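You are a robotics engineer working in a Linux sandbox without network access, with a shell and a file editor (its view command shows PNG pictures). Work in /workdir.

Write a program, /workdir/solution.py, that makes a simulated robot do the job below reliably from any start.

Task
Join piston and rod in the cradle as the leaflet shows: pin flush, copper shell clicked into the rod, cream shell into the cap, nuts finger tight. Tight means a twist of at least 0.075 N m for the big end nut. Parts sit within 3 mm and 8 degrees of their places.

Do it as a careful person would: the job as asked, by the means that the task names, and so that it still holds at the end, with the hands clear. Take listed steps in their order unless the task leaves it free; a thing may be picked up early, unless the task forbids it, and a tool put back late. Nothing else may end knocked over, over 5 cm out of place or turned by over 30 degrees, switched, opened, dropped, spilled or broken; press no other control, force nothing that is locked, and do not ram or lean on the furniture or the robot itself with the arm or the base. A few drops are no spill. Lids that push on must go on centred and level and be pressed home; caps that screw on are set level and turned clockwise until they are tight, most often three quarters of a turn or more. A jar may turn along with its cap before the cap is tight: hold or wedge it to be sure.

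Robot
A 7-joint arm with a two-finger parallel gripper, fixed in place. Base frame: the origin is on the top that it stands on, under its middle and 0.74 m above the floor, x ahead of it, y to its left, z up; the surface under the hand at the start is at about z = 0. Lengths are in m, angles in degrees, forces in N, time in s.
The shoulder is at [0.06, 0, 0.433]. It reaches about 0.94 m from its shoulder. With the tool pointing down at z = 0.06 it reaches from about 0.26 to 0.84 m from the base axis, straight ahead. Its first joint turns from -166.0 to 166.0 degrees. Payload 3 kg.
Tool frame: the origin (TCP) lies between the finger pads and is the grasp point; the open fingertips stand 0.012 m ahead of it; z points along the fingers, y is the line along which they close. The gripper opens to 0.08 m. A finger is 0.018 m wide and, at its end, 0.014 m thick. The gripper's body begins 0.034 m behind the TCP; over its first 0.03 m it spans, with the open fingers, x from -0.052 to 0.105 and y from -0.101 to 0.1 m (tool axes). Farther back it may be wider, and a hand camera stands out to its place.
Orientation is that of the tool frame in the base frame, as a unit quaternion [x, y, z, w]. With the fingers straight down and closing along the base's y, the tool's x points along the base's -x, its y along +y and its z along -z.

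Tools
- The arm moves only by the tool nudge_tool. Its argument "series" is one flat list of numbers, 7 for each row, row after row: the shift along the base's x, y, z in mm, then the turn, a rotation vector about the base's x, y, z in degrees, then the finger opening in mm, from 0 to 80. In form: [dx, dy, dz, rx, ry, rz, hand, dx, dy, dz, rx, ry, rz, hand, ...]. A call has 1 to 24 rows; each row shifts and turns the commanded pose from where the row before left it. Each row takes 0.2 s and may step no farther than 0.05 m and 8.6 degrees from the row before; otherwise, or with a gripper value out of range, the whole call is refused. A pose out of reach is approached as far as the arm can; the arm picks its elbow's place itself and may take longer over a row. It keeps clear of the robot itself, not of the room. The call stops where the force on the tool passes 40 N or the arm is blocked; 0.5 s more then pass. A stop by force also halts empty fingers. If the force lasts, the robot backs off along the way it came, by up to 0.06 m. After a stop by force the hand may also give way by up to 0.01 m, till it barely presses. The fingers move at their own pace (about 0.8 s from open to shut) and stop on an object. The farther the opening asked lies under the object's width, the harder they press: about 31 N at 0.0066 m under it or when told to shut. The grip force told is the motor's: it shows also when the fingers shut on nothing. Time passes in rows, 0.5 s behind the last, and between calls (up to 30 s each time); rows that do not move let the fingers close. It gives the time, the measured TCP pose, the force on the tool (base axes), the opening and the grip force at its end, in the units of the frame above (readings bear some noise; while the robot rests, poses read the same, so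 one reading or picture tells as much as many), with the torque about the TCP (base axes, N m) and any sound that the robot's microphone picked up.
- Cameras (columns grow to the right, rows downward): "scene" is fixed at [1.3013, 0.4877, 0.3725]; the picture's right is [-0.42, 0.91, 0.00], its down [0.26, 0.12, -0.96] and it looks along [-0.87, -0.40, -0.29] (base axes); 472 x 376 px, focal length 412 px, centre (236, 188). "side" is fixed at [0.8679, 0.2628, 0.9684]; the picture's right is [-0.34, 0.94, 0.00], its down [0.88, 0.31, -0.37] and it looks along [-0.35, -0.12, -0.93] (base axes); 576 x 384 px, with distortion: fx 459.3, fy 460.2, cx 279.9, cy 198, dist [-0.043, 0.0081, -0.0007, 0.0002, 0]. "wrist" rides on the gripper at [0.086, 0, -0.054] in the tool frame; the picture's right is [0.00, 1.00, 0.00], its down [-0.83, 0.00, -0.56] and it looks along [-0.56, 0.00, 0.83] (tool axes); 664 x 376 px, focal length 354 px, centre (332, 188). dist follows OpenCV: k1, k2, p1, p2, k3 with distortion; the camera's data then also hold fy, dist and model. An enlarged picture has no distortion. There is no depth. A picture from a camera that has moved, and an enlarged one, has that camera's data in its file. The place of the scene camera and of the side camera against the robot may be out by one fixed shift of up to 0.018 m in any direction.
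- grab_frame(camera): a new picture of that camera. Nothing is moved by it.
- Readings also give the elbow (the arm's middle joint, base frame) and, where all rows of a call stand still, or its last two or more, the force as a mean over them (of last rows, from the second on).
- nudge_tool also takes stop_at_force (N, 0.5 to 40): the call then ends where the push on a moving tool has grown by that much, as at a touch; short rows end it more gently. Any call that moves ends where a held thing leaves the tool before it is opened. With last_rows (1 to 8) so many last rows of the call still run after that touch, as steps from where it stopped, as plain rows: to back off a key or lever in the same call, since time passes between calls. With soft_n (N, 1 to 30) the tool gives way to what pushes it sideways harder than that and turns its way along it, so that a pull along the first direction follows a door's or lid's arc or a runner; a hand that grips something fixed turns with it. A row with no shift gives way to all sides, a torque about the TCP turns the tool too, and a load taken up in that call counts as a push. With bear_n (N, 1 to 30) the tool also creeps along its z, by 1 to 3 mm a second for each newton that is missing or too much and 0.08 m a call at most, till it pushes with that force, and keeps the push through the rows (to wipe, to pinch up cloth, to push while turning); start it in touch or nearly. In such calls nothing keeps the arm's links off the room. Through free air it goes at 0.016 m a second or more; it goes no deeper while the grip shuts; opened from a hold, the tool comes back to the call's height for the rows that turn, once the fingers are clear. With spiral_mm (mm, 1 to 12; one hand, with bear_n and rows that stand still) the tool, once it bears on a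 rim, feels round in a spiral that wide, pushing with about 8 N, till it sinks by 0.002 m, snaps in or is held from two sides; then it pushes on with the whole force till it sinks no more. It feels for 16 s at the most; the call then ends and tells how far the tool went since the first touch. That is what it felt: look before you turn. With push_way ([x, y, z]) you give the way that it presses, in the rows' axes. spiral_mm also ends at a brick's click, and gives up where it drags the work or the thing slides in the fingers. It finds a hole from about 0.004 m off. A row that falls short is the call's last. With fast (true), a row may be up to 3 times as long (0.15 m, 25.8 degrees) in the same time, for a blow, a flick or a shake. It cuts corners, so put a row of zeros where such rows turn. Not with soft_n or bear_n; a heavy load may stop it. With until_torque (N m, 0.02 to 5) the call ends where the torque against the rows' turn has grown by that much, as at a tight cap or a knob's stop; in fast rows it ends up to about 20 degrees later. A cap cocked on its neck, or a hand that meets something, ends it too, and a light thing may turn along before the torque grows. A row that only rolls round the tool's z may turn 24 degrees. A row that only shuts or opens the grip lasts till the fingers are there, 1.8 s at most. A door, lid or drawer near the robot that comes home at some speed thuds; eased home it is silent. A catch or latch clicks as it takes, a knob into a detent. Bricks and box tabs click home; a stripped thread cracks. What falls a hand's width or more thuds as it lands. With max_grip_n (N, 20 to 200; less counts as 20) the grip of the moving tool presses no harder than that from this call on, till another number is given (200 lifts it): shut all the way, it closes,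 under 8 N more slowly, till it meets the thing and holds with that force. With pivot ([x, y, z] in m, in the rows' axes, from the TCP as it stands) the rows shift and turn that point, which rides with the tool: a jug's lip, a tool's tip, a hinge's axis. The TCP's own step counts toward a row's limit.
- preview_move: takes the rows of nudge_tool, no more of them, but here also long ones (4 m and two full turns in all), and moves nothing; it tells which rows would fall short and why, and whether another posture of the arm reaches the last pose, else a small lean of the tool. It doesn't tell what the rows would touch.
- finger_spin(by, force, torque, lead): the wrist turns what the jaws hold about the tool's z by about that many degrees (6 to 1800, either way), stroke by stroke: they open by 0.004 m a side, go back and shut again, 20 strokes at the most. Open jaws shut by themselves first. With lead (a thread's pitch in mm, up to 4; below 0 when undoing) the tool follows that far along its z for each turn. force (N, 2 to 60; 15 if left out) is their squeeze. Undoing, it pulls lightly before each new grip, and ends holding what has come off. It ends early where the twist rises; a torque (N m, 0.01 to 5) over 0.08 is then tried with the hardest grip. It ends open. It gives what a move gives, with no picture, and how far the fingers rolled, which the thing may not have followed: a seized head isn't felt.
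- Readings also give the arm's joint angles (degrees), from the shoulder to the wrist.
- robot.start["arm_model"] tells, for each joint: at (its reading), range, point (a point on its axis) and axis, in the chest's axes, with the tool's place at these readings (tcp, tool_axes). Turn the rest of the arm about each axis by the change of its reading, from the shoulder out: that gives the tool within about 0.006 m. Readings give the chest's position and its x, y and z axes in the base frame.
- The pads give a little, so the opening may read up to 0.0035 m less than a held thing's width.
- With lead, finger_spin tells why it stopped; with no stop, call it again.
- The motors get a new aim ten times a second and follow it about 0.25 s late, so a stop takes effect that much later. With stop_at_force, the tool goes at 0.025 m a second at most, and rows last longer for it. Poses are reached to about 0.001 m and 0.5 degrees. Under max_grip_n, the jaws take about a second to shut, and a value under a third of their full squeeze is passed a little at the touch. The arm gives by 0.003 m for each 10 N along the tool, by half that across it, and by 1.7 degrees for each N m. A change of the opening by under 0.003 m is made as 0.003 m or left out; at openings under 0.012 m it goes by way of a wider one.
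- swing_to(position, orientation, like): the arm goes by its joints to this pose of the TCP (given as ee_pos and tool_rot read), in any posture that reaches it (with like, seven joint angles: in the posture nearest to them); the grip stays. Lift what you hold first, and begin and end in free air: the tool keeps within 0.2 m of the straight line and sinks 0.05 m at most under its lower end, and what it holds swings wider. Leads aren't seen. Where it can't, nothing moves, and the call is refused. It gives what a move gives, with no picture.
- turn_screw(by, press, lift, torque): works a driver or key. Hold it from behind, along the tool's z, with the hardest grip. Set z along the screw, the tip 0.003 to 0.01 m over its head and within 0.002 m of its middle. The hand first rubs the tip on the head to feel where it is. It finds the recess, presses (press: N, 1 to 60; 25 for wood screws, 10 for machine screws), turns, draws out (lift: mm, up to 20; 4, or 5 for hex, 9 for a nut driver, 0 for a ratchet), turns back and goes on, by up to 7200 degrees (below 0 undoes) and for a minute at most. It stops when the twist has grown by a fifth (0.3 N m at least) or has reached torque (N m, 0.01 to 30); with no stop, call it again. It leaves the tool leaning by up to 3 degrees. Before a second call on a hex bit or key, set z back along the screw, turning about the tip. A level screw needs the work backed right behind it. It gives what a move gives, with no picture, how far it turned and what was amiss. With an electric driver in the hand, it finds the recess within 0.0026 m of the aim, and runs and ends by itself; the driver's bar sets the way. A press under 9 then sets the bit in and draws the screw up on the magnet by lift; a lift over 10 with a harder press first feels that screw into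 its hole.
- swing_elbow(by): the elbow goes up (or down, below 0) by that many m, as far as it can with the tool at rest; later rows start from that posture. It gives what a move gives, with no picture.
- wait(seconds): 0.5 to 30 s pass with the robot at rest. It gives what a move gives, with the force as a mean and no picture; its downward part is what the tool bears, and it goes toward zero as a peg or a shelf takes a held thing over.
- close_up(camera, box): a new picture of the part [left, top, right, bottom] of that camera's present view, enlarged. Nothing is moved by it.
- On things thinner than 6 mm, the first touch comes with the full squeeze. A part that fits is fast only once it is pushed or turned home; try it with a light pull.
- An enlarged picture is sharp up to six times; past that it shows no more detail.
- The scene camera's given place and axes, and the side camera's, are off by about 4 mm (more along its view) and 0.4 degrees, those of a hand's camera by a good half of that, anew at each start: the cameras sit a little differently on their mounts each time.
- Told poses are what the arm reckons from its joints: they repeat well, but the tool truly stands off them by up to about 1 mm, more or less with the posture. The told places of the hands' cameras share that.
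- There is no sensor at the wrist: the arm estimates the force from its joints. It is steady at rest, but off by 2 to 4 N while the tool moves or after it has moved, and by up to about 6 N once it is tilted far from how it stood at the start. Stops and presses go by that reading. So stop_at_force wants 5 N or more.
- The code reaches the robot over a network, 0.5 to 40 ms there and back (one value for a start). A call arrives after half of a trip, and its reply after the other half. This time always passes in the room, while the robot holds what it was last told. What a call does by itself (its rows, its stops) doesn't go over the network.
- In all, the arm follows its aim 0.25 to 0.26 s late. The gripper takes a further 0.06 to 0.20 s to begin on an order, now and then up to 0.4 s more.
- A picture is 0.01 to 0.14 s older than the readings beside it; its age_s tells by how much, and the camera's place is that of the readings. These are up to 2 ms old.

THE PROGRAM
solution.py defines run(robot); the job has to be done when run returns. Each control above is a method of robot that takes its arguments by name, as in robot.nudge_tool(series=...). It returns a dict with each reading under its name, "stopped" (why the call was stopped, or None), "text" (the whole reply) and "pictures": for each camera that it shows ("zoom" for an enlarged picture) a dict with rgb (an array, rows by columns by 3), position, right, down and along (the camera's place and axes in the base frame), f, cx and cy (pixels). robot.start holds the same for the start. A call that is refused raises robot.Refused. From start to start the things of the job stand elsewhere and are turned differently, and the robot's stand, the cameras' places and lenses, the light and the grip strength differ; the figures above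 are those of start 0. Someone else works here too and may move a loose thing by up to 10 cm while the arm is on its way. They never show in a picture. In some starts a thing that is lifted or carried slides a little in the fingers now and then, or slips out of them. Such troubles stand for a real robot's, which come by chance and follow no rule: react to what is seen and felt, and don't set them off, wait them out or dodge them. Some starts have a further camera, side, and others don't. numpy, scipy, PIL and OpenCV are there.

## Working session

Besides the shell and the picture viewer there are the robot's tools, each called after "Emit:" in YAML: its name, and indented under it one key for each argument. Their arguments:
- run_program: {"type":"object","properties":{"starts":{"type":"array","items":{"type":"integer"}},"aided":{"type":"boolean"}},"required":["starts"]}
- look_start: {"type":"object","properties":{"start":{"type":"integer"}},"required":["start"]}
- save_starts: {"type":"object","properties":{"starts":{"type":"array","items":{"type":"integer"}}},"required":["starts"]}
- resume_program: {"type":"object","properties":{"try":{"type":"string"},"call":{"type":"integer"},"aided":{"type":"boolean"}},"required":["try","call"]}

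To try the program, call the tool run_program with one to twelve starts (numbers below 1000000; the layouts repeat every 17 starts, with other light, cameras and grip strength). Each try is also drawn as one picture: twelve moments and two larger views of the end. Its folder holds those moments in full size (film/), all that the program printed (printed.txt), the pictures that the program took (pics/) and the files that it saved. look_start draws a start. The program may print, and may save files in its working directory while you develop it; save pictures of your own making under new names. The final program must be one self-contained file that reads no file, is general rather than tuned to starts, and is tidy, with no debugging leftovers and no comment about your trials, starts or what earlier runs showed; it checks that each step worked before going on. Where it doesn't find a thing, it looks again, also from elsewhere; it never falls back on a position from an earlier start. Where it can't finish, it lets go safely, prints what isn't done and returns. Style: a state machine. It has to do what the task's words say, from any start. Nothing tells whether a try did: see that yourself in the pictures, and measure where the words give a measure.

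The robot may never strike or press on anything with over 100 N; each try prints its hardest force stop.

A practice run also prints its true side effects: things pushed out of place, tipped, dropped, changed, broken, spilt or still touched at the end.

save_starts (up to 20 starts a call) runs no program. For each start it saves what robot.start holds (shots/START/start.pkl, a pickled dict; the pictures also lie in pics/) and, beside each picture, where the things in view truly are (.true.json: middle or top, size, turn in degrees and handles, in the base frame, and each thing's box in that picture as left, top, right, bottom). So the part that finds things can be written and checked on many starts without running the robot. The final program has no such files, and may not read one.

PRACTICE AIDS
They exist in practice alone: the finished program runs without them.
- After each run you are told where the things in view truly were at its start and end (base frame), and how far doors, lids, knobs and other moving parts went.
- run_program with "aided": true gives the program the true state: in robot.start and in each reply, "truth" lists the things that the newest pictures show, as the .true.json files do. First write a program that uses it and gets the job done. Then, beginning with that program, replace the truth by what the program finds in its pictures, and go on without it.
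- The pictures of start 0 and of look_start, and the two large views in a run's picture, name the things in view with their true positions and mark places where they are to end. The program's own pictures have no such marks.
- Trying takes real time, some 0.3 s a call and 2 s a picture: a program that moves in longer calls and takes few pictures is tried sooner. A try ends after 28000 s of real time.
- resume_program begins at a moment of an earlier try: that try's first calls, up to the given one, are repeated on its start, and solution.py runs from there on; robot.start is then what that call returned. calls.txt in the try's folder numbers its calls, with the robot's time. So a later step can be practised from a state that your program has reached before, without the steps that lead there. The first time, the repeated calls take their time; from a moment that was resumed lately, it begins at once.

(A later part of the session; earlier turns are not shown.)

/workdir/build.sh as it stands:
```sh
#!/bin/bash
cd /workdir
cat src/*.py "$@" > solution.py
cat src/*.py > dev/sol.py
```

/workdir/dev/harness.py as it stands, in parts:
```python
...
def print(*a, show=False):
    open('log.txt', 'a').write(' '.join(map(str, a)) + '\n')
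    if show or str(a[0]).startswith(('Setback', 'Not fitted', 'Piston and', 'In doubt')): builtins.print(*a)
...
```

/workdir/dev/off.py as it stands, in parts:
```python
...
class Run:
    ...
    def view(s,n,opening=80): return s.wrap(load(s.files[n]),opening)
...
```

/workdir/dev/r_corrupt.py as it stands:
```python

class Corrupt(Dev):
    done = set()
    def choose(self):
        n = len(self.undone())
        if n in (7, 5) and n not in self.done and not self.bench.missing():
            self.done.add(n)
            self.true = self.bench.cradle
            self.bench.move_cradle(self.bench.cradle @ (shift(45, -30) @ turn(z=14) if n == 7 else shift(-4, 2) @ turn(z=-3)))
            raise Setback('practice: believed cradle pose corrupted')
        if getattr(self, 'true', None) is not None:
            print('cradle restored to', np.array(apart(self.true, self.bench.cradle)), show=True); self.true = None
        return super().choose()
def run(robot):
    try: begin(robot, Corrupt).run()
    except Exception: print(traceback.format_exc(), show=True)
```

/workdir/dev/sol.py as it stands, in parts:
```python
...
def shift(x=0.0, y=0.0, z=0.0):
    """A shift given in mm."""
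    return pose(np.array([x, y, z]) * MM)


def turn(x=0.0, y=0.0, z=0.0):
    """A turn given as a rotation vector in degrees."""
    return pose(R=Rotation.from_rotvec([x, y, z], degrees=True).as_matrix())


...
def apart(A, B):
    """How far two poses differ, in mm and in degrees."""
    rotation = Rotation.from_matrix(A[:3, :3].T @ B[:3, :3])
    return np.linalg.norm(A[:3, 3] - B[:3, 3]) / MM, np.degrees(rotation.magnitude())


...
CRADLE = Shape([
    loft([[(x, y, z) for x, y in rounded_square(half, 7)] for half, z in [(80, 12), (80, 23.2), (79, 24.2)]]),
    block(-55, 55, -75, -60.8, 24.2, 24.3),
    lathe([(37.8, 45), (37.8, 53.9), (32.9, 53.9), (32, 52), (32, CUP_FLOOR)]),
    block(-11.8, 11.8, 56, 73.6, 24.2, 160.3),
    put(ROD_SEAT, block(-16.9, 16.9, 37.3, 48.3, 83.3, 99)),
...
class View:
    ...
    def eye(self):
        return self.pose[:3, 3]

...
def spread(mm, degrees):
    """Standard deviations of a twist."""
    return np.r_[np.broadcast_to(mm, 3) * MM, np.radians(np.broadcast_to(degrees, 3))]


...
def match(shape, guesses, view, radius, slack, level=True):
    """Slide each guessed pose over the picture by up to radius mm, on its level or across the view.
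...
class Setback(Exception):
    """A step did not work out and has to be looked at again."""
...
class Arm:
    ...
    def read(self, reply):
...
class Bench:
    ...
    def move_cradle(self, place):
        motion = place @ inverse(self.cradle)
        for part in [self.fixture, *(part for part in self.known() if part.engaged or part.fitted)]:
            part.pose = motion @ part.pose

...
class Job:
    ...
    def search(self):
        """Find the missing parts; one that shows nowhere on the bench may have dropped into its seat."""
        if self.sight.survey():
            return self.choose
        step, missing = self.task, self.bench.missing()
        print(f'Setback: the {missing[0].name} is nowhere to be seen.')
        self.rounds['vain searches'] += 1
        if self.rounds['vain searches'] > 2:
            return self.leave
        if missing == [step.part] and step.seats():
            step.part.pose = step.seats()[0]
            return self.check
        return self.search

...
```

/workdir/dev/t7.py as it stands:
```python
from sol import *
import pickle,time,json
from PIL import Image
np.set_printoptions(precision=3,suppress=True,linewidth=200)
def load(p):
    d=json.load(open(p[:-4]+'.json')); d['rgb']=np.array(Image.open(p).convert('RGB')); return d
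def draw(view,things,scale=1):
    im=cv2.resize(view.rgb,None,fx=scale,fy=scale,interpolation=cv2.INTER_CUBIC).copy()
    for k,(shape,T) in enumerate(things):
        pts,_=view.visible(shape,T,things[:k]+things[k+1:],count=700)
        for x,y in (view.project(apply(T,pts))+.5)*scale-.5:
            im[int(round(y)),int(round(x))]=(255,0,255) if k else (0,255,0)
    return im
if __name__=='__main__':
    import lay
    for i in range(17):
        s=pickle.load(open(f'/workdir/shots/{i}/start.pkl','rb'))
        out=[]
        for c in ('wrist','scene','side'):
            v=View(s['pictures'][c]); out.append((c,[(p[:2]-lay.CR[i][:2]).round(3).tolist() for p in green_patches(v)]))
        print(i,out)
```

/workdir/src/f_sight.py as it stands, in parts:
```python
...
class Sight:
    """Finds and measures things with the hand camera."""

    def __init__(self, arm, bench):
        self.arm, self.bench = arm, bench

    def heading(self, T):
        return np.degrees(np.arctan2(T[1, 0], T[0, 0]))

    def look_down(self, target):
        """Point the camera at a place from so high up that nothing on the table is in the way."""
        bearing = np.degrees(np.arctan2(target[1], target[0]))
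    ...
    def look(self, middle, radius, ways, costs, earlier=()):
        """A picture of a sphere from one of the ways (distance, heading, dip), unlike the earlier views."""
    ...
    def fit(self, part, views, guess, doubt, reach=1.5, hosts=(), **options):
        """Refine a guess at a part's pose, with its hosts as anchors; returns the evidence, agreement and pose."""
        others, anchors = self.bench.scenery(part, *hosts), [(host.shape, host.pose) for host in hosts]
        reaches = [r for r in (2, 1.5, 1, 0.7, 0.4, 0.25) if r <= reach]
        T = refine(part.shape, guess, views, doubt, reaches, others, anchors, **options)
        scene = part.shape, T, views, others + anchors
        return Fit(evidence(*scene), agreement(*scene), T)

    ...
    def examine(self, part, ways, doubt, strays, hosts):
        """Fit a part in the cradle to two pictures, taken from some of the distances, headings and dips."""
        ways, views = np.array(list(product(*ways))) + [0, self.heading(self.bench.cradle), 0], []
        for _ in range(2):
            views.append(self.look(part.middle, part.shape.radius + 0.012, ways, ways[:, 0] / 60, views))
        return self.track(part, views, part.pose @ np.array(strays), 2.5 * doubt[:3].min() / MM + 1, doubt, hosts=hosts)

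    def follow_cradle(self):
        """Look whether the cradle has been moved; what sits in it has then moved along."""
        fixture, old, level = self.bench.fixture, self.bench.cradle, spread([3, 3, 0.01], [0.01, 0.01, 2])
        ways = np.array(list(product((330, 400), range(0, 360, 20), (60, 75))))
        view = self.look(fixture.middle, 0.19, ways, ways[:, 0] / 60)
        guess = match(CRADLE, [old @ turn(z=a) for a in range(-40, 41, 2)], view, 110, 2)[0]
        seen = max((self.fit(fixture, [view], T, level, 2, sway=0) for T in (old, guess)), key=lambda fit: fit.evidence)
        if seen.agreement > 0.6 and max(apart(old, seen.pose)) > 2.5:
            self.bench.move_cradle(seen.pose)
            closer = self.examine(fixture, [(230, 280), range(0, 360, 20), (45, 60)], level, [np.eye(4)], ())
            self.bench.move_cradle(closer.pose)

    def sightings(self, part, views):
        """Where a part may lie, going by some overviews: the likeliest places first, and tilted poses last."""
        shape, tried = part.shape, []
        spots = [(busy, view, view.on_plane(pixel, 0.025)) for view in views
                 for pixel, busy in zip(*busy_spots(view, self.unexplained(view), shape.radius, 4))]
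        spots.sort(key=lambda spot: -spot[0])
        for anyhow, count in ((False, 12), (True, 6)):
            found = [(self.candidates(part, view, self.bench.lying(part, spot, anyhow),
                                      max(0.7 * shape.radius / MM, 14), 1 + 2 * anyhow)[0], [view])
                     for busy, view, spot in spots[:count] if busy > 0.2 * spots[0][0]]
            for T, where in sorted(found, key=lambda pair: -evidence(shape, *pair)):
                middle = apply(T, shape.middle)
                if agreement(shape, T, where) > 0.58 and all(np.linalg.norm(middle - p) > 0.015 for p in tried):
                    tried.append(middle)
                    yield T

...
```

```bash
cd /workdir; for s in 612 614 615 617 620 626; do echo == $s; grep -E "cradle fit|cradle moved|restored" runs/036_start$s/log.txt | head -12 | cut -c1-150; done; cat src/c_vision.py
```

```text
== 612
cradle moved to [501.74 183.92  -0.14] 59.01
  cradle fit 145 0.06/-129 [1.08 0.44]
  cradle fit 145 0.45/46 [50.87 14.04]
cradle restored to [54.08 14.  ]
  cradle fit 180 0.09/-120 [0.6  0.59]
  cradle fit 180 0.59/112 [56.49 13.93]
  cradle fit 348 0.08/-131 [0.83 0.73]
  cradle fit 348 0.56/100 [57.2  12.48]
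  cradle fit 516 0.08/-123 [1.81 0.33]
  cradle fit 516 0.57/101 [56.71 13.93]
== 614
cradle moved to [502.77 255.66   0.04] 59.05
  cradle fit 145 0.05/-141 [0.51 0.81]
  cradle fit 145 0.47/57 [49.5  16.94]
cradle restored to [54.08 14.  ]
  cradle fit 342 0.08/-109 [0.56 0.91]
  cradle fit 342 0.51/77 [49.37 13.38]
  cradle fit 377 0.07/-115 [1.2  0.26]
  cradle fit 377 0.22/-59 [56.23 15.55]
  cradle fit 386 0.07/-131 [0.63 0.1 ]
  cradle fit 386 0.42/32 [59.   15.56]
  cradle fit 493 0.04/-141 [1.41 0.53]
  cradle fit 493 0.42/28 [59.78 15.49]
== 615
cradle moved to [273.6  485.87  -0.4 ] 104.35
  cradle fit 153 0.06/-129 [1.63 0.3 ]
  cradle fit 153 0.86/250 [55.57 14.18]
cradle moved to [243.66 439.05  -0.4 ] 90.18
cradle moved to [244.17 440.42  -0.4 ] 90.39
cradle restored to [0.39 0.04]
cradle moved to [242.2  436.41  -0.4 ] 87.39
  cradle fit 267 0.60/102 [1.4  0.43]
  cradle fit 267 0.92/232 [4.36 2.92]
cradle moved to [244.17 440.29  -0.4 ] 90.32
cradle moved to [244.28 440.21  -0.4 ] 90.45
cradle restored to [0.24 0.05]
== 617
cradle moved to [484.93 -24.41   0.41] 14.13
  cradle fit 153 0.09/-120 [0.34 1.38]
  cradle fit 153 0.33/-9 [60.95 13.22]
cradle restored to [54.08 14.  ]
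  cradle fit 190 0.08/-120 [1.4  0.12]
  cradle fit 190 0.56/99 [54.36 11.15]
  cradle fit 318 0.07/-105 [0.31 0.17]
  cradle fit 318 0.41/25 [50.79 16.92]
  cradle fit 327 0.07/-118 [0.43 1.06]
  cradle fit 327 0.51/68 [56.94 14.05]
  cradle fit 337 0.10/-96 [0.87 0.31]
  cradle fit 337 0.54/73 [51.81 13.94]
== 620
cradle moved to [465.76 290.06   0.21] 59.22
  cradle fit 149 0.03/-153 [0.83 0.41]
  cradle fit 149 0.49/63 [49.91 17.18]
cradle restored to [54.08 14.  ]
  cradle fit 211 0.10/-106 [0.69 0.57]
  cradle fit 211 0.53/88 [50.5  16.48]
  cradle fit 332 0.07/-119 [0.72 0.35]
  cradle fit 332 0.30/-21 [54.57 12.49]
  cradle fit 413 0.09/-109 [0.67 0.92]
  cradle fit 413 0.23/-46 [45.65 12.84]
  cradle fit 427 0.09/-106 [0.21 0.55]
  cradle fit 427 0.86/249 [54.04 14.89]
== 626
cradle moved to [431.58 325.86   0.31] 59.02
  cradle fit 147 0.03/-154 [0.29 0.91]
  cradle fit 147 0.48/57 [49.45 17.35]
cradle restored to [54.08 14.  ]
  cradle fit 179 0.09/-108 [0.49 0.19]
  cradle fit 179 0.87/255 [53.49 14.  ]
cradle moved to [379.16 315.2    0.31] 45.02
cradle moved to [378.71 315.14   0.31] 44.98
cradle moved to [374.46 313.73   0.31] 41.98
  cradle fit 272 0.63/120 [1.35 0.4 ]
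  cradle fit 272 0.94/251 [4.75 2.96]
cradle moved to [378.84 315.59   0.31] 44.94


# ------------------------------------------------------------------------------------ vision

CHANCE = 0.35       # the share of any outline that falls on edges in a busy picture


class View:
    """A picture with its camera's pose and the edges that it shows."""
    BINS = 12

    def __init__(self, picture, correction=np.eye(4)):
        axes = np.c_[picture['right'], picture['down'], picture['along']]
        self.told = pose(picture['position'], Rotation.from_matrix(axes).as_matrix())
        self.pose = self.nominal = self.told @ correction
        self.f, self.centre = picture['f'], np.array([picture['cx'], picture['cy']]) - 0.5
        self.tone = cv2.GaussianBlur(np.log(np.float32(picture['rgb']) + 20), (0, 0), 1.0)
        self.size = np.array(self.tone.shape[1::-1])
        self.hand = Boxes()
        dx, dy = (cv2.Sobel(self.tone, cv2.CV_32F, *order) / 8 for order in ((1, 0), (0, 1)))
        channel = np.argmax(dx ** 2 + dy ** 2, 2)[..., None]
        dx, dy = (np.take_along_axis(d, channel, 2)[..., 0] for d in (dx, dy))
        self.noise = max(float(np.median(np.hypot(dx, dy))), 0.003)
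        self.edges = cv2.Canny(np.int16(dx * 1e4), np.int16(dy * 1e4), self.noise * 2.5e4,
                               self.noise * 4.5e4, L2gradient=True) > 0
        self.facing, self.strength = np.arctan2(dy, dx)[self.edges], np.hypot(dx, dy)[self.edges] / self.noise
        self.distance = np.ones((self.BINS, *self.edges.shape), np.uint8)       # to edges, in quarter pixels
        for k, layer in enumerate(self.distance):
            layer[self.edges] = np.abs(np.sin(self.facing - k * np.pi / self.BINS)) > 0.3
            layer[:] = 4 * np.minimum(cv2.distanceTransform(layer, cv2.DIST_L2, 3), 63.75)

    @property
    def eye(self):
        return self.pose[:3, 3]

    def project(self, points):
        local = (points - self.eye) @ self.pose[:3, :3]
        return self.centre + self.f * local[..., :2] / np.maximum(local[..., 2:], 1e-3)

    def on_plane(self, pixels, height):
        """Where the rays of some pixels meet a level plane."""
        flat = (np.asarray(pixels) - self.centre) / self.f
        rays = np.concatenate([flat, np.ones_like(flat[..., :1])], -1) @ self.pose[:3, :3].T
        return self.eye + rays * (height - self.eye[2]) / np.minimum(rays[..., 2:], -1e-3)

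    def scale(self, point):
        """Pixels for each mm at a point."""
        return self.f * MM / max((point - self.eye) @ self.pose[:3, 2], 0.02)

    def inside(self, pixels):
        return ((pixels > 3) & (pixels < self.size - 4)).all(-1)

    def trace(self, points, directions):
        """The pixels of points on edges, and the edges' normals in the picture."""
        pixels = self.project(points)
        along = self.project(points + 1e-4 * directions) - pixels
        return pixels, unit(along[:, ::-1] * [1, -1] + 1e-12)

    def bins(self, normals):
        return np.round(np.arctan2(normals[:, 1], normals[:, 0]) * self.BINS / np.pi).astype(int) % self.BINS

    def visible(self, shape, T, others=(), count=500, creases=True):
        """The outline of a shape, in its own frame, as far as nothing hides it in this view."""
        points, directions = shape.outline(apply(inverse(T), self.eye), count, creases)
        world = apply(T, points)
        seen = self.inside(self.project(world)) & ~self.hand.at(self.pose).block(self.eye, world)
        for other, place in others:
            back = inverse(place)
            seen &= ~other.hides(apply(back, self.eye), apply(back, world))
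        return points[seen], directions[seen]

    def search(self, pixels, normals, reach):
        """How far along its normal the likeliest edge lies from each pixel, and how clear it is."""
        steps = np.arange(-int(2 * reach) - 3, int(2 * reach) + 4)
        profile = 0
        for aside in (-1.5, 0, 1.5):
            start = pixels + aside * normals[:, ::-1] * [1, -1]
            at = (start[:, None] + steps[:, None] * normals[:, None]).astype(np.float32)
            profile = profile + cv2.remap(self.tone, at, None, cv2.INTER_LINEAR, None, cv2.BORDER_REPLICATE) / 3
        slope = np.abs(profile[:, 2:] - profile[:, :-2]).max(2) / 2
        before, here, after = slope[:, :-2], slope[:, 1:-1], slope[:, 2:]
        clarity = np.clip((here / self.noise - 2) / 6, 0, 1) * ((here > before) & (here >= after))
        offset = steps[2:-2] + 0.5 * (before - after) / np.minimum(before - 2 * here + after, -1e-9)
        likely = np.sqrt(clarity) * here ** 0.25 * np.exp(-0.5 * (steps[2:-2] / reach) ** 2)
        best = np.arange(len(pixels)), likely.argmax(1)
        return np.where(clarity[best] > 0, offset[best], 0), clarity[best]


def stitch(upper, lower):
    """Two pictures, one above the other and at the same exposure."""
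    gain = np.float32(np.median((upper[-1] + 1.0) / (lower[0] + 1.0), axis=0))
    return np.vstack([upper / np.sqrt(gain), lower * np.sqrt(gain)])


def hits(shape, T, views, others=()):
    """For each visible point of a shape's outline, whether it lies on an edge of the pictures."""
    found = []
    for view in views:
        points, directions = view.visible(shape, T, others)
        pixels, normals = view.trace(apply(T, points), directions @ T[:3, :3].T)
        x, y = np.round(pixels).astype(int).T
        slack = max(1.5, 0.35 * view.scale(apply(T, shape.middle)))
        found += list(view.distance[view.bins(normals), y, x] <= 4 * slack)
    return np.array(found)


def agreement(shape, T, views, others=()):
    """The share of a shape's visible outline that the pictures bear out."""
    found = hits(shape, T, views, others)
    return found.sum() / max(len(found), 60 * len(views))


def evidence(shape, T, views, others=()):
    """How much more of a shape's outline the pictures bear out than chance would."""
    return (hits(shape, T, views, others) - CHANCE).sum()


def edge_equations(view, T, outline, reach):
    """Weighted equations for the twist of a pose that brings an outline onto a picture's edges."""
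    points, directions = outline
    world = apply(T, points)
    pixels, normals = view.trace(world, directions @ T[:3, :3].T)
    scale = view.scale(world.mean(0))
    reach = max(reach * scale, 1.5)
    offset, clarity = view.search(pixels, normals, reach)
    local = (world - view.eye) @ view.pose[:3, :3]
    pull = np.c_[normals, -(normals * local[:, :2]).sum(1) / local[:, 2]] * view.f / local[:, 2:]
    pull = pull @ view.pose[:3, :3].T
    weight = np.sqrt(clarity) / (1 + (offset / (0.6 * reach)) ** 2) / (1.0 + 0.3 * scale + 0.3 * reach)
    return world, pull * weight[:, None], offset * weight


def twist_rows(T, world, pull):
    """How a twist of the frame T moves points along their pull."""
    pull, arm = pull @ T[:3, :3], (world - T[:3, 3]) @ T[:3, :3]
    return np.c_[pull, np.cross(arm, pull)]


def spread(mm, degrees):
    """Standard deviations of a twist."""
    return np.r_[np.broadcast_to(mm, 3) * MM, np.radians(np.broadcast_to(degrees, 3))]


def refine(shape, T, views, doubt, reaches, others=(), anchors=(), sway=0.4, about=None):
    """Fit the pose of a shape to pictures, from a guess with the given doubt about a frame of the shape.

    Each view may stand off its pose by about sway mm; anchors, things with known poses, tell how.
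    Returns the pose; the views' poses are corrected in place.
    """
    deviation = np.r_[doubt, np.full(3 * len(views), sway * MM + 1e-9)]
    about = pose(shape.middle) if about is None else about
    state, guess = np.zeros(len(deviation)), T
    for view in views:
        view.pose = view.nominal
    for reach in reaches:
        things = [(shape, T), *anchors]
        outlines = [[view.visible(*thing, [*others, *things[:k], *things[k + 1:]], creases=reach < 0.8)
                     for k, thing in enumerate(things)] for view in views]
        for _ in range(2):
            normal, right = np.diag(deviation ** -2), -state / deviation ** 2
            for i, view in enumerate(views):
                for k, outline in enumerate(outlines[i]):
                    if len(outline[0]) < 8:
                        continue
                    place = things[k][1] if k else T
                    world, pull, offset = edge_equations(view, place, outline, min(reach, 1.0) if k else reach)
                    rows = np.zeros((len(pull), len(state)))
                    rows[:, 6 + 3 * i:9 + 3 * i] = -pull
                    if k == 0:
                        rows[:, :6] = twist_rows(T @ about, world, pull)
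                    normal, right = normal + rows.T @ rows, right + rows.T @ offset
            state = state + np.linalg.solve(normal, right)
            T = guess @ about @ twist(state[:6]) @ inverse(about)
            for i, view in enumerate(views):
                view.pose = moved(view.nominal, state[6 + 3 * i:9 + 3 * i])
    return T


def match(shape, guesses, view, radius, slack, level=True):
    """Slide each guessed pose over the picture by up to radius mm, on its level or across the view.

    Returns the poses, the best first.
    """
    scale = view.scale(apply(guesses[0], shape.middle))
    slack = max(slack * scale, 1.5)
    stride, span = max(int(slack), 1), int(radius * scale)
    steps = np.arange(-(span // stride), span // stride + 1) * stride
    pad = span + 1
    table = np.uint8(255 * np.exp(-0.5 * (np.arange(256) / 4 / slack) ** 2))
    merit = np.pad([cv2.LUT(layer, table) for layer in view.distance], [(0, 0), (pad, pad), (pad, pad)])
    slides = (steps[:, None] * merit.shape[2] + steps).ravel()
    results = []
    for T in guesses:
        eye = apply(inverse(T), view.eye)
        points, directions = shape.sketch(eye) if len(guesses) > 80 else view.visible(shape, T, count=300)
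        pixels, normals = view.trace(apply(T, points), directions @ T[:3, :3].T)
        seen = view.inside(pixels)
        x, y = np.round(pixels[seen]).astype(int).T + pad
        cells = np.ravel_multi_index((view.bins(normals[seen]), y, x), merit.shape)
        scores = merit.ravel()[cells[:, None] + slides].sum(0) / 255 - CHANCE * seen.sum()
        slide = steps[list(divmod(scores.argmax(), len(steps)))][::-1]
        middle = apply(T, shape.middle)
        if level:
            found = view.on_plane(view.project(middle) + slide, middle[2])
        else:
            found = middle + view.pose[:3, :2] @ slide * MM / view.scale(middle)
        results.append((scores.max(), moved(T, found - middle)))
    return [T for _, T in sorted(results, key=lambda result: -result[0])]


def calibrate(cradle, views, finger_view, tips):
    """Fit the camera's error on its mount and the cradle's pose to pictures of the cradle and the fingertips."""
    finger_view.pose = finger_view.told = MOUNT
    finger_view.hand = Boxes()
    sights = [(finger_view, tips, np.eye(4))] + [(view, CRADLE, cradle) for view in views]
    slides = [T[:3, 3] - match(shape, [T], view, 14, 1.0, level=False)[0][:3, 3] for view, shape, T in sights]
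    state = np.r_[np.zeros(12), np.ravel(slides)]
    deviation = np.r_[spread(3, 0.25), spread([20, 20, 1], [0.03, 0.03, 5]),
                      np.repeat([0.02] + [0.5] * len(views), 3) * MM]
    for reach in (1.5, 1.5, 1.5, 1, 1, 1, 0.7, 0.5, 0.3, 0.3):
        correction, place = twist(state[:6]), cradle @ twist(state[6:12])
        normal, right = np.diag(deviation ** -2), -state / deviation ** 2
        for i, (view, shape, T) in enumerate(sights):
            own, T = slice(12 + 3 * i, 15 + 3 * i), place if i else T
            view.pose = moved(view.told @ correction, state[own])
            world, pull, offset = edge_equations(view, T, view.visible(shape, T, (), 900, reach < 0.8), reach)
            rows = np.zeros((len(pull), len(state)))
            rows[:, :6], rows[:, own] = -twist_rows(view.pose, world, pull), -pull
            if i:
                rows[:, 6:12] = twist_rows(T, world, pull)
            normal, right = normal + rows.T @ rows, right + rows.T @ offset
        state = state + np.linalg.solve(normal, right)
    return twist(state[:6]), cradle @ twist(state[6:12])


def peaks(field, width, count):
    """The pixels and heights of the highest peaks of a field."""
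    rows, columns = np.nonzero((field > 0) & (field == cv2.dilate(field, np.ones((int(width) | 1,) * 2, np.uint8))))
    best = np.argsort(-field[rows, columns])[:count]
    return np.c_[columns, rows][best], field[rows, columns][best]


def green_spots(view, count=3):
    """The places at the height of the cradle's plate that are greenest against their surroundings."""
    green = view.tone[..., 1] - view.tone[..., 0]
    width = 50 * view.scale(view.on_plane(view.centre, 0))
    contrast = cv2.GaussianBlur(green, (0, 0), width) - cv2.GaussianBlur(green, (0, 0), 2 * width)
    return view.on_plane(peaks(contrast, 31, count)[0], PLATE_TOP * MM) * [1, 1, 0]


def busy_spots(view, chosen, radius, count):
    """The pixels round which the chosen edges of a picture run in most directions, and how busy it is there."""
    width, cell = 0.55 * radius / MM * view.scale(view.on_plane(view.centre, 0)), 4
    rows, columns = np.array(np.nonzero(view.edges)) // cell
    weights = chosen * np.clip(view.strength / 15, 0, 1)
    sums = np.zeros((*(view.size[::-1] // cell + 1), 3))
    np.add.at(sums, (rows, columns), weights[:, None] * np.cos(np.outer(view.facing, [0, 2, 2]) - [0, 0, np.pi / 2]))
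    sums = cv2.GaussianBlur(sums, (0, 0), width / cell, borderType=cv2.BORDER_CONSTANT)
    pixels, heights = peaks(sums[..., 0] - 0.75 * np.hypot(sums[..., 1], sums[..., 2]), 2 * width / cell, count)
    return (pixels + 0.5) * cell, heights * width / cell ** 2


def redness(view, T):
    """How much redder than blue a shell looks."""
    points = [(x, 20.5 * np.cos(a), -20.5 * np.sin(a)) for x in (-6, 0, 6) for a in np.linspace(0.2, np.pi - 0.2, 15)]
    x, y = np.clip(view.project(apply(T, np.array(points) * MM)), 0, view.size - 1).astype(int).T
    return np.median(view.tone[y, x, 0] - view.tone[y, x, 2])


def wobbles(shape):
    """Small turns about a shape's middle."""
    about = pose(shape.middle)
    return np.array([about @ turn(*a) @ inverse(about) for a in product((-7, -3.5, 0, 3.5, 7), repeat=3)])


def attitudes(shape, ups=None):
    """Poses about a shape's middle, turned all round each of some upward directions; by default, all that differ."""
    step = np.clip(0.22 / shape.radius, 3, 15)
    if ups is None:
        step, height = max(step, 10), np.linspace(-0.995, 0.995, 240)
        around = np.arange(len(height)) * np.pi * (3 - np.sqrt(5))
        ups = np.c_[np.sqrt(1 - height ** 2)[:, None] * np.c_[np.cos(around), np.sin(around)], height]
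        ups = ups[ups[:, 1] > 0]
    yaws = [turn(z=a) for a in np.arange(0, 360, step)]
    return np.concatenate([yaws @ (aligning(up, EZ) @ pose(-shape.middle)) for up in ups])
```

```bash
cd /workdir; cat dev/off.py; ls runs/036_start612/pics | sed -n '1,3p;$p'; ls runs/036_start612/*.pkl
```

```text
"""offline access to a run's pictures: R=Run('023_start9'); R.view(55), R.mosaic(26), R.bench"""
import glob, json, pickle, sys, time
sys.path.insert(0,'/workdir/dev')
from sol import *
from PIL import Image
from t7 import load, draw
np.set_printoptions(precision=2, suppress=True, linewidth=200)
class Run:
    def __init__(s, name, state=None):
        s.d='/workdir/runs/'+name
        s.calls=[int(l.split()[0]) for l in open(s.d+'/calls.txt') if l.split()[-1] in ('close_up','grab_frame')]
        s.files=dict(zip(s.calls,sorted((f for f in glob.glob(s.d+'/pics/*.png') if '/000_' not in f),key=lambda f:int(f.split('/')[-1].split('_')[0]))))
        fs=sorted(glob.glob(s.d+'/state_*.pkl'),key=lambda f:int(f.split('_')[-1][:-4]))
        s.st=pickle.load(open(s.d+f'/state_{state}.pkl' if state else fs[-1],'rb'))
        s.bench=Bench(); s.bench.fixture.pose=s.bench.board=s.st['cradle']
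        for p,(T,f) in zip(s.bench.parts,s.st['parts']): p.pose,p.fitted=T,f
        for p,x in zip(s.bench.parts,s.st.get('solids',[])):
            if x: p.shape=Shape(x)
        s.sight=Sight(None,s.bench)
    def wrap(s,p,opening=80):
        v=View(p,s.st['corr']); v.rgb=np.uint8(np.clip(p['rgb'],0,255)); v.hand=fingers(opening).grown(0.4).at(inverse(MOUNT@s.st['corr'])); return v
    def view(s,n,opening=80): return s.wrap(load(s.files[n]),opening)
    def mosaics(s): 
        out=[];skip=0
        for n in s.calls:
            if n>skip and all(n+k in s.files for k in range(4)): out.append(n+3); skip=n+3
        return out
    def mosaic(s,n):
        t=[load(s.files[k]) for k in range(n-3,n+1)]
        halves=[stitch(*[x['rgb'].swapaxes(0,1) for x in t[k:k+2]]).swapaxes(0,1) for k in (0,2)]
        return s.wrap({**t[0],'rgb':stitch(*halves)})
def show(items,out='/tmp/m.png',cols=3,crop=None):
    ims=[]
    for v,things in items:
        rgb=v.rgb; v.rgb=np.uint8(np.clip(255*(np.clip(rgb,0,255)/255)**0.7,0,255)); im=draw(v,things); v.rgb=rgb
        if im.shape[1]>700:
            x,y=np.clip(v.project(apply(things[0][1],things[0][0].middle)).astype(int),[166,94],v.size-[166,94])
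            im=cv2.resize(im[y-94:y+94,x-166:x+166],None,fx=2,fy=2,interpolation=cv2.INTER_NEAREST)
        ims.append(im)
    while len(ims)%cols: ims.append(ims[0]*0)
    Image.fromarray(np.vstack([np.hstack(ims[k:k+cols]) for k in range(0,len(ims),cols)])).save(out)
000_scene.json
000_scene.png
000_side.json
730_zoom.png
runs/036_start612/state_109.pkl
runs/036_start612/state_145.pkl
runs/036_start612/state_180.pkl
runs/036_start612/state_21.pkl
runs/036_start612/state_348.pkl
runs/036_start612/state_516.pkl
```

```bash
cd /workdir; python3 - <<'E'
p='src/f_sight.py'; s=open(p).read()
a=s.index('    def follow_cradle'); b=s.index('    def sightings')
s=s[:a]+'''    def trace_cradle(self, view):
        """Fit the cradle where it was or, if the picture clearly says so, where it may have been slid."""
        old = guess = self.bench.cradle
        for turns, radius, slack in (range(-40, 41, 4), 110, 4), (range(-8, 9), 25, 2), (range(-3, 4), 8, 1):
            guess = match(CRADLE, [guess @ turn(z=a) for a in turns], view, radius, slack)[0]
        fits = [self.fit(self.bench.fixture, [view], T, self.SLIDING, 2, sway=0) for T in (old, guess)]
        return max(fits, key=lambda fit: fit.evidence)

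    def follow_cradle(self):
        """Look whether the cradle has been moved; what sits in it has then moved along."""
        bench, views = self.bench, []
        ways = np.array(list(product((330, 400), range(0, 360, 20), (60, 75))))
        for _ in range(3):
            views.append(self.look(bench.fixture.middle, 0.19, ways, ways[:, 0] / 60, views))
            seen = self.trace_cradle(views[-1])
            if seen.agreement > 0.6:
                if max(apart(bench.cradle, seen.pose)) > 2.5:
                    bench.move_cradle(seen.pose)
                    closer = [(230, 280), range(0, 360, 20), (45, 60)]
                    bench.move_cradle(self.examine(bench.fixture, closer, self.SLIDING, [np.eye(4)], ()).pose)
                return
        raise Setback('the cradle is no longer to be seen')

'''+s[b:]
s=s.replace('''    """Finds and measures things with the hand camera."""
''','''    """Finds and measures things with the hand camera."""
    SLIDING = spread([3, 3, 0.01], [0.01, 0.01, 2])     # the doubt about a thing that can only slide on the board
''')
open(p,'w').write(s)
E
./build.sh; cat > dev/t_follow.py <<'E'
from off import *
rng=np.random.default_rng(0)
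for name,ns in [('612',(145,180)),('614',(145,342)),('615',(153,267)),('617',(153,190)),('620',(149,211)),('626',(147,272))]:
    first=sorted(int(f.split('_')[-1][:-4]) for f in glob.glob(f'/workdir/runs/036_start{name}/state_*.pkl'))[1]
    R=Run('036_start'+name,first); true=R.bench.cradle
    for n in ns:
        v=R.view(n); out=[]
        for k in range(5):
            a=rng.uniform(0,6.3); d=rng.uniform(10,100)
            R.bench.fixture.pose=true@shift(d*np.cos(a),d*np.sin(a))@turn(z=rng.uniform(-30,30))
            f=R.sight.trace_cradle(v); e=apart(true,f.pose)
            out.append(f'{d:.0f}:{f.agreement:.2f}/{e[0]:.1f}/{e[1]:.1f}')
        print(name,n,*out)
E
cd dev; time python3 t_follow.py
```

```text
612 145 34:0.86/0.4/0.1 83:0.86/0.4/0.1 76:0.86/0.4/0.1 83:0.86/0.4/0.1 13:0.86/0.4/0.1
612 180 88:0.80/0.2/0.1 48:0.80/0.2/0.1 70:0.80/0.2/0.1 45:0.80/0.2/0.1 72:0.80/0.2/0.1
614 145 45:0.85/0.9/0.0 57:0.85/0.9/0.0 90:0.85/0.9/0.0 61:0.85/0.9/0.0 40:0.85/0.9/0.0
614 342 30:0.87/2.1/1.4 85:0.87/2.1/1.4 89:0.87/2.1/1.4 24:0.87/2.1/1.4 31:0.87/2.1/1.4
615 153 28:0.86/1.6/0.1 37:0.86/1.6/0.1 95:0.86/1.6/0.1 67:0.86/1.6/0.1 96:0.86/1.6/0.1
615 267 66:0.79/0.5/0.0 51:0.79/0.5/0.0 58:0.80/0.5/0.0 76:0.80/0.5/0.0 20:0.80/0.5/0.0
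617 153 97:0.83/0.8/0.0 98:0.83/0.8/0.0 98:0.83/0.8/0.0 53:0.83/0.8/0.0 93:0.83/0.8/0.0
617 190 50:0.81/0.5/0.0 76:0.81/0.5/0.0 75:0.81/0.5/0.0 56:0.81/0.5/0.0 86:0.81/0.5/0.0
620 149 49:0.84/0.9/0.1 33:0.84/0.9/0.1 30:0.84/0.9/0.1 63:0.84/0.9/0.1 60:0.84/0.9/0.1
620 211 84:0.88/1.1/0.0 43:0.88/1.1/0.0 86:0.88/1.1/0.0 92:0.88/1.1/0.0 47:0.88/1.1/0.0
626 147 43:0.85/0.1/0.1 35:0.85/0.1/0.1 21:0.85/0.1/0.1 44:0.85/0.1/0.1 98:0.85/0.1/0.1
626 272 34:0.78/0.5/0.1 56:0.78/0.5/0.1 38:0.79/0.5/0.1 83:0.78/0.5/0.1 93:0.78/0.5/0.1
real	0m16.190s
user	0m27.340s
sys	0m0.143s
```

```bash
cd /workdir; for d in runs/02[7-9]_* runs/03[0-6]_*; do f=$d/log.txt; [ -f $f ] || continue; s=$(grep -E "^Setback" $f | grep -v practice | sed 's/Setback: the //; s/\.$//' | cut -c1-40 | sort | uniq -c | awk '{$1=$1};1' | tr '\n' ';'); n=${d##*start}; [ -n "$s" ] && echo "${d#runs/} L$((n%17)) $(tail -1 $f | cut -c1-10) | $s"; done
```

```text
027_start102 L0 Piston and | 1 copper shell has slipped out of the fing;1 cream shell has slipped out of the finge;
027_start105 L3 Piston and | 1 piston has slipped out of the fingers;
027_start108 L6 Piston and | 1 arm cannot get to a place to look from;
027_start111 L9 Piston and | 1 copper shell has slipped out of the fing;
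027_start112 L10 Piston and | 1 first nut is not where it seemed to be;
027_start116 L14 Piston and | 1 first nut is not where it seemed to be;
028_start205 L1 Not fitted | 1 cap has slipped out of the fingers;7 first nut does not come tight;
028_start206 L2 Piston and | 1 second nut does not come tight;
028_start209 L5 Piston and | 1 cap has slipped out of the fingers;1 second nut has slipped out of the finger;
028_start212 L8 Piston and | 1 second nut is not on its stud;
028_start216 L12 Piston and | 1 cap has slipped out of the fingers;1 cream shell has slipped out of the finge;
029_start307 L1 Piston and | 1 fingers did not get the pin;
029_start309 L3 Piston and | 1 cream shell has slipped out of the finge;
029_start311 L5 Piston and | 3 Setback: swing_to was refused: it found;2 copper shell has slipped out of the fing;1 piston has slipped out of the fingers;1 rod has slipped out of the fingers;
029_start314 L8 Not fitted | 1 arm was held up: the force on the tool p;1 copper shell does not click in;1 copper shell has slipped out of the fing;4 copper shell is nowhere to be seen;2 fingers met something on their way to th;
029_start320 L14 Not fitted | 1 piston has slipped out of the fingers;1 rod has shifted in the fingers;1 rod has slipped out of the fingers;1 second nut cannot be got at;1 second nut has slipped out of the finger;4 second nut is not where it seemed to be;
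030_start408 L0 Piston and | 1 copper shell has slipped out of the fing;1 first nut has slipped out of the fingers;1 pin has slipped out of the fingers;1 pin is not where it seemed to be;2 rod has slipped out of the fingers;
030_start412 L4 Piston and | 1 first nut does not come tight;
030_start414 L6 Piston and | 1 first nut does not come tight;
030_start415 L7 Piston and | 1 cream shell has slipped out of the finge;1 cream shell is nowhere to be seen;
030_start416 L8 Piston and | 1 second nut cannot be got at;
030_start421 L13 Piston and | 1 piston is not where it seemed to be;
030_start424 L16 Piston and | 2 cap has slipped out of the fingers;
031_start510 L0 Piston and | 1 cap has slipped out of the fingers;
031_start511 L1 Piston and | 1 cap has slipped out of the fingers;
031_start513 L3 Not fitted | 1 copper shell has slipped out of the fing;1 piston has slipped out of the fingers;1 second nut has slipped out of the finger;2 second nut is not on its stud;3 second nut is nowhere to be seen;
031_start515 L5 Piston and | 1 copper shell has slipped out of the fing;1 copper shell is nowhere to be seen;1 cream shell has slipped out of the finge;1 cream shell is not where it seemed to be;1 rod does not go in;
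031_start523 L13 Not fitted | 2 arm finds no way to its goal;2 arm was held up: None;1 arm was held up: the force on the tool p;1 rod cannot be got at;1 rod does not go in;1 rod has shifted in the fingers;1 rod is not where it seemed to be;
035_start517 L7 Piston and | 1 rod does not go in;
035_start540 L13 Piston and | 1 copper shell is not where it seemed to b;
036_start612 L0 Not fitted | 3 rod is not in its place;3 rod is nowhere to be seen;
036_start614 L2 Not fitted | 4 fingers met something on their way to th;1 rod does not go into the fork;1 rod has shifted in the fingers;1 rod is not in its place;1 rod is not where it seemed to be;
036_start615 L3 Piston and | 1 first nut has slipped out of the fingers;
036_start617 L5 Not fitted | 7 rod cannot be got at;1 rod is not in its place;
036_start620 L8 Piston and | 1 arm was held up: stopped in row 2: the f;1 rod does not go into the fork;1 rod has been moved;1 rod has shifted in the fingers;
036_start626 L14 Piston and | 1 arm was held up: stopped in row 2: the f;
```

```bash
cd /workdir; ./build.sh dev/harness.py dev/r_corrupt.py; df -h /workdir | tail -1
```

```text
/dev/vda        252G  4.6G   77G   6% /
```

Emit:
run_program:
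  starts: [613,616,618,621,622,623,628]

```text
start 613: the program ran to its end; ended at 1352 s after 690 calls; force stops 0; side effects: none; picture: runs/037_start613/film.png
truly, at the start (base frame, m): slipper piston middle [0.181, 0.306, 0.036], turned -27.0 degrees; forged rod middle [0.273, 0.139, 0.022], turned -54.0 degrees; bright piston pin middle [0.498, 0.52, 0.02], turned -43.0 degrees; big end cap middle [0.457, 0.483, 0.027], turned 38.0 degrees; copper rod shell middle [0.562, 0.307, 0.011], turned 152.0 degrees; cream cap shell middle [0.426, 0.439, 0.023], turned 79.0 degrees; big end nut middle [0.488, 0.346, 0.019], turned 69.0 degrees; big end nut middle [0.715, 0.484, 0.007], turned -142.0 degrees; piston cradle middle [0.343, 0.35, 0.089], turned 45.0 degrees; piston job board middle [0.357, 0.336, 0.012], turned 45.0 degrees
truly, at the end (base frame, m): slipper piston middle [0.343, 0.35, 0.069], turned -136.0 degrees; forged rod middle [0.338, 0.355, 0.132], turned -136.0 degrees; bright piston pin middle [0.343, 0.349, 0.071], turned -46.0 degrees; big end cap middle [0.332, 0.361, 0.19], turned 44.0 degrees; copper rod shell middle [0.335, 0.358, 0.164], turned -136.0 degrees; cream cap shell middle [0.332, 0.36, 0.186], turned 45.0 degrees; big end nut middle [0.351, 0.34, 0.205], turned -1.0 degrees; big end nut middle [0.311, 0.383, 0.198], turned -121.0 degrees; piston cradle middle [0.343, 0.35, 0.089], turned 45.0 degrees; piston job board middle [0.357, 0.336, 0.012], turned 45.0 degrees; piston leaflet middle [0.192, 0.617, 0.133], turned 56.0 degrees
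Setback: practice: believed cradle pose corrupted.
cradle restored to [0.41 0.  ]
Setback: practice: believed cradle pose corrupted.
cradle restored to [0.32 0.05]
Piston and rod are joined.

start 616: the program ran to its end; ended at 1344 s after 995 calls; force stops 0; side effects: wr lower on the floor; picture: runs/037_start616/film.png
truly, at the start (base frame, m): slipper piston middle [0.262, 0.134, 0.036], turned 45.0 degrees; forged rod middle [0.344, 0.068, 0.022], turned -52.0 degrees; bright piston pin middle [0.569, 0.449, 0.02], turned -42.0 degrees; big end cap middle [0.445, 0.419, 0.027], turned -160.0 degrees; copper rod shell middle [0.591, 0.276, 0.023], turned -63.0 degrees; cream cap shell middle [0.465, 0.108, 0.023], turned 58.0 degrees; big end nut middle [0.57, 0.155, 0.007], turned 156.0 degrees; big end nut middle [0.515, 0.418, 0.019], turned -18.0 degrees
truly, at the end (base frame, m): slipper piston middle [0.413, 0.279, 0.07], turned 45.0 degrees; forged rod middle [0.408, 0.284, 0.132], turned -136.0 degrees; bright piston pin middle [0.413, 0.279, 0.071], turned -45.0 degrees; big end cap middle [0.445, 0.419, 0.027], turned -160.0 degrees; copper rod shell middle [0.405, 0.287, 0.164], turned 44.0 degrees; cream cap shell middle [0.969, 0.74, -0.729], turned -115.0 degrees; big end nut middle [0.57, 0.155, 0.007], turned 156.0 degrees; big end nut middle [0.515, 0.418, 0.019], turned -18.0 degrees; piston cradle middle [0.414, 0.279, 0.089], turned 45.0 degrees; piston job board middle [0.428, 0.265, 0.012], turned 45.0 degrees; piston leaflet middle [0.227, 0.453, 0.133], turned 46.0 degrees
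Setback: the piston is not where it seemed to be.
Setback: practice: believed cradle pose corrupted.
cradle restored to [0.25 0.12]
Setback: practice: believed cradle pose corrupted.
cradle restored to [0.25 0.13]
Setback: the cream shell has slipped out of the fingers.
Setback: the cream shell is nowhere to be seen.
Setback: the cream shell is not in its place.
Setback: the cream shell is nowhere to be seen.
Setback: the cream shell is not in its place.
Setback: the cream shell is nowhere to be seen.
Not fitted: cream shell, cap, first nut, second nut.

start 618: the program ran to its end; ended at 1249 s after 567 calls; force stops 0; side effects: none; picture: runs/037_start618/film.png
truly, at the start (base frame, m): slipper piston middle [0.562, 0.227, 0.036], turned -59.0 degrees; forged rod middle [0.344, 0.068, 0.022], turned -57.0 degrees; bright piston pin middle [0.569, 0.449, 0.02], turned -43.0 degrees; big end cap middle [0.285, 0.197, 0.027], turned -54.0 degrees; copper rod shell middle [0.688, 0.283, 0.011], turned 37.0 degrees; cream cap shell middle [0.731, 0.339, 0.011], turned 138.0 degrees; big end nut middle [0.545, 0.379, 0.019], turned 32.0 degrees; big end nut middle [0.495, 0.419, 0.019], turned 106.0 degrees; piston cradle middle [0.414, 0.279, 0.089], turned 45.0 degrees; piston leaflet middle [0.183, 0.431, 0.133], turned 42.0 degrees; piston job board middle [0.428, 0.265, 0.012], turned 45.0 degrees
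truly, at the end (base frame, m): slipper piston middle [0.414, 0.279, 0.069], turned -137.0 degrees; forged rod middle [0.408, 0.284, 0.132], turned -136.0 degrees; bright piston pin middle [0.414, 0.279, 0.071], turned 133.0 degrees; big end cap middle [0.402, 0.29, 0.19], turned 44.0 degrees; copper rod shell middle [0.405, 0.287, 0.164], turned 44.0 degrees; cream cap shell middle [0.403, 0.29, 0.186], turned 43.0 degrees; big end nut middle [0.422, 0.27, 0.205], turned -61.0 degrees; big end nut middle [0.382, 0.312, 0.198], turned 59.0 degrees; piston cradle middle [0.414, 0.28, 0.089], turned 45.0 degrees; piston job board middle [0.428, 0.265, 0.012], turned 45.0 degrees; piston leaflet middle [0.183, 0.431, 0.133], turned 42.0 degrees
Setback: practice: believed cradle pose corrupted.
cradle restored to [1.06 0.04]
Setback: practice: believed cradle pose corrupted.
cradle restored to [0.38 0.06]
Piston and rod are joined.

start 621: the program ran to its end; ended at 1410 s after 703 calls; force stops 0; side effects: none; picture: runs/037_start621/film.png
truly, at the start (base frame, m): slipper piston middle [0.505, 0.039, 0.032], turned -63.0 degrees; forged rod middle [0.344, -0.002, 0.022], turned -72.0 degrees; bright piston pin middle [0.569, 0.379, 0.02], turned -43.0 degrees; big end cap middle [0.568, 0.129, 0.027], turned 79.0 degrees; copper rod shell middle [0.636, 0.167, 0.012], turned 38.0 degrees; cream cap shell middle [0.506, 0.303, 0.023], turned -33.0 degrees; big end nut middle [0.539, 0.188, 0.019], turned -108.0 degrees; big end nut middle [0.454, 0.325, 0.019], turned 96.0 degrees; piston cradle middle [0.414, 0.209, 0.089], turned 45.0 degrees; piston job board middle [0.428, 0.195, 0.012], turned 45.0 degrees; piston leaflet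 middle [0.272, 0.49, 0.133], turned 30.0 degrees
truly, at the end (base frame, m): slipper piston middle [0.414, 0.208, 0.069], turned 44.0 degrees; forged rod middle [0.408, 0.213, 0.132], turned -136.0 degrees; bright piston pin middle [0.414, 0.208, 0.071], turned 134.0 degrees; big end cap middle [0.403, 0.219, 0.19], turned -136.0 degrees; copper rod shell middle [0.405, 0.216, 0.164], turned 43.0 degrees; cream cap shell middle [0.403, 0.219, 0.186], turned 43.0 degrees; big end nut middle [0.382, 0.241, 0.198], turned -180.0 degrees; big end nut middle [0.422, 0.199, 0.205], turned 117.0 degrees; piston cradle middle [0.414, 0.209, 0.089], turned 45.0 degrees; piston job board middle [0.428, 0.195, 0.012], turned 45.0 degrees; piston leaflet middle [0.272, 0.49, 0.133], turned 30.0 degrees
Setback: the piston does not sit squarely in the cup.
Setback: practice: believed cradle pose corrupted.
cradle restored to [1.43 0.07]
Setback: practice: believed cradle pose corrupted.
cradle restored to [0.41 0.05]
Piston and rod are joined.

start 622: the program ran to its end; ended at 1300 s after 664 calls; force stops 0; side effects: none; picture: runs/037_start622/film.png
truly, at the start (base frame, m): slipper piston middle [0.12, 0.276, 0.036], turned 45.0 degrees; forged rod middle [0.203, 0.21, 0.022], turned -53.0 degrees; bright piston pin middle [0.428, 0.59, 0.02], turned -42.0 degrees; big end cap middle [0.339, 0.564, 0.027], turned 133.0 degrees; copper rod shell middle [0.606, 0.479, 0.011], turned 68.0 degrees; cream cap shell middle [0.42, 0.489, 0.023], turned -61.0 degrees; big end nut middle [0.444, 0.45, 0.019], turned 72.0 degrees; big end nut middle [0.393, 0.337, 0.019], turned 157.0 degrees; piston leaflet middle [0.016, 0.598, 0.133],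 turned 33.0 degrees; piston cradle middle [0.272, 0.421, 0.089], turned 45.0 degrees; piston job board middle [0.286, 0.407, 0.012], turned 45.0 degrees
truly, at the end (base frame, m): slipper piston middle [0.273, 0.42, 0.069], turned 44.0 degrees; forged rod middle [0.267, 0.425, 0.132], turned -136.0 degrees; bright piston pin middle [0.272, 0.42, 0.071], turned -46.0 degrees; big end cap middle [0.261, 0.432, 0.19], turned 44.0 degrees; copper rod shell middle [0.264, 0.429, 0.164], turned 44.0 degrees; cream cap shell middle [0.262, 0.431, 0.186], turned -136.0 degrees; big end nut middle [0.24, 0.453, 0.197], turned 59.0 degrees; big end nut middle [0.281, 0.411, 0.205], turned 58.0 degrees; piston cradle middle [0.272, 0.421, 0.089], turned 45.0 degrees; piston job board middle [0.286, 0.407, 0.012], turned 45.0 degrees; piston leaflet middle [0.016, 0.598, 0.133], turned 33.0 degrees
Setback: practice: believed cradle pose corrupted.
cradle restored to [0.68 0.1 ]
Setback: practice: believed cradle pose corrupted.
cradle restored to [0.25 0.12]
Piston and rod are joined.

start 623: the program ran to its end; ended at 1305 s after 659 calls; force stops 0; side effects: none; picture: runs/037_start623/film.png
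truly, at the start (base frame, m): slipper piston middle [0.23, -0.14, 0.036], turned 0.0 degrees; forged rod middle [0.241, -0.245, 0.022], turned -98.0 degrees; bright piston pin middle [0.67, -0.135, 0.02], turned -87.0 degrees; big end cap middle [0.581, -0.101, 0.027], turned -57.0 degrees; copper rod shell middle [0.598, -0.176, 0.023], turned 74.0 degrees; cream cap shell middle [0.622, -0.354, 0.011], turned 136.0 degrees; big end nut middle [0.507, -0.283, 0.019], turned 94.0 degrees; big end nut middle [0.453, -0.336, 0.007], turned 57.0 degrees; piston cradle middle [0.44, -0.145, 0.089], turned 0.0 degrees; piston job board middle [0.44, -0.165, 0.012], turned 0.0 degrees; piston leaflet middle [0.446, 0.127, 0.133], turned -5.0 degrees
truly, at the end (base frame, m): slipper piston middle [0.44, -0.146, 0.069], turned 0.0 degrees; forged rod middle [0.44, -0.138, 0.132], turned 179.0 degrees; bright piston pin middle [0.44, -0.146, 0.071], turned 90.0 degrees; big end cap middle [0.44, -0.13, 0.19], turned -1.0 degrees; copper rod shell middle [0.44, -0.134, 0.164], turned 179.0 degrees; cream cap shell middle [0.44, -0.13, 0.186], turned -180.0 degrees; big end nut middle [0.44, -0.158, 0.205], turned 74.0 degrees; big end nut middle [0.44, -0.1, 0.197], turned 15.0 degrees; piston cradle middle [0.44, -0.145, 0.089], turned 0.0 degrees; piston job board middle [0.44, -0.165, 0.012], turned 0.0 degrees; piston leaflet middle [0.446, 0.127, 0.133], turned -5.0 degrees
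Setback: practice: believed cradle pose corrupted.
cradle restored to [0.1  0.02]
Setback: practice: believed cradle pose corrupted.
cradle restored to [0.14 0.02]
Setback: the copper shell is not where it seemed to be.
Piston and rod are joined.

start 628: the program ran to its end; ended at 1270 s after 648 calls; force stops 0; side effects: none; picture: runs/037_start628/film.png
truly, at the start (base frame, m): slipper piston middle [0.201, 0.211, 0.036], turned 67.0 degrees; forged rod middle [0.273, 0.068, 0.022], turned -57.0 degrees; bright piston pin middle [0.498, 0.449, 0.02], turned -42.0 degrees; big end cap middle [0.511, 0.243, 0.027], turned 36.0 degrees; copper rod shell middle [0.477, 0.209, 0.023], turned 13.0 degrees; cream cap shell middle [0.512, 0.331, 0.023], turned 85.0 degrees; big end nut middle [0.58, 0.545, 0.007], turned 18.0 degrees; big end nut middle [0.321, 0.407, 0.019], turned -71.0 degrees; piston cradle middle [0.343, 0.279, 0.089], turned 45.0 degrees; piston job board middle [0.357, 0.265, 0.012], turned 45.0 degrees
truly, at the end (base frame, m): slipper piston middle [0.343, 0.279, 0.069], turned 44.0 degrees; forged rod middle [0.338, 0.284, 0.132], turned -136.0 degrees; bright piston pin middle [0.343, 0.279, 0.071], turned 134.0 degrees; big end cap middle [0.332, 0.29, 0.19], turned 44.0 degrees; copper rod shell middle [0.335, 0.287, 0.164], turned 44.0 degrees; cream cap shell middle [0.332, 0.29, 0.186], turned 43.0 degrees; big end nut middle [0.352, 0.27, 0.205], turned 0.0 degrees; big end nut middle [0.311, 0.312, 0.198], turned -180.0 degrees; piston cradle middle [0.343, 0.279, 0.089], turned 45.0 degrees; piston job board middle [0.357, 0.265, 0.012], turned 45.0 degrees; piston leaflet middle [0.156,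 0.555, 0.133], turned 51.0 degrees
Setback: practice: believed cradle pose corrupted.
cradle restored to [0.19 0.07]
Setback: practice: believed cradle pose corrupted.
cradle restored to [0.27 0.11]
Piston and rod are joined.
```

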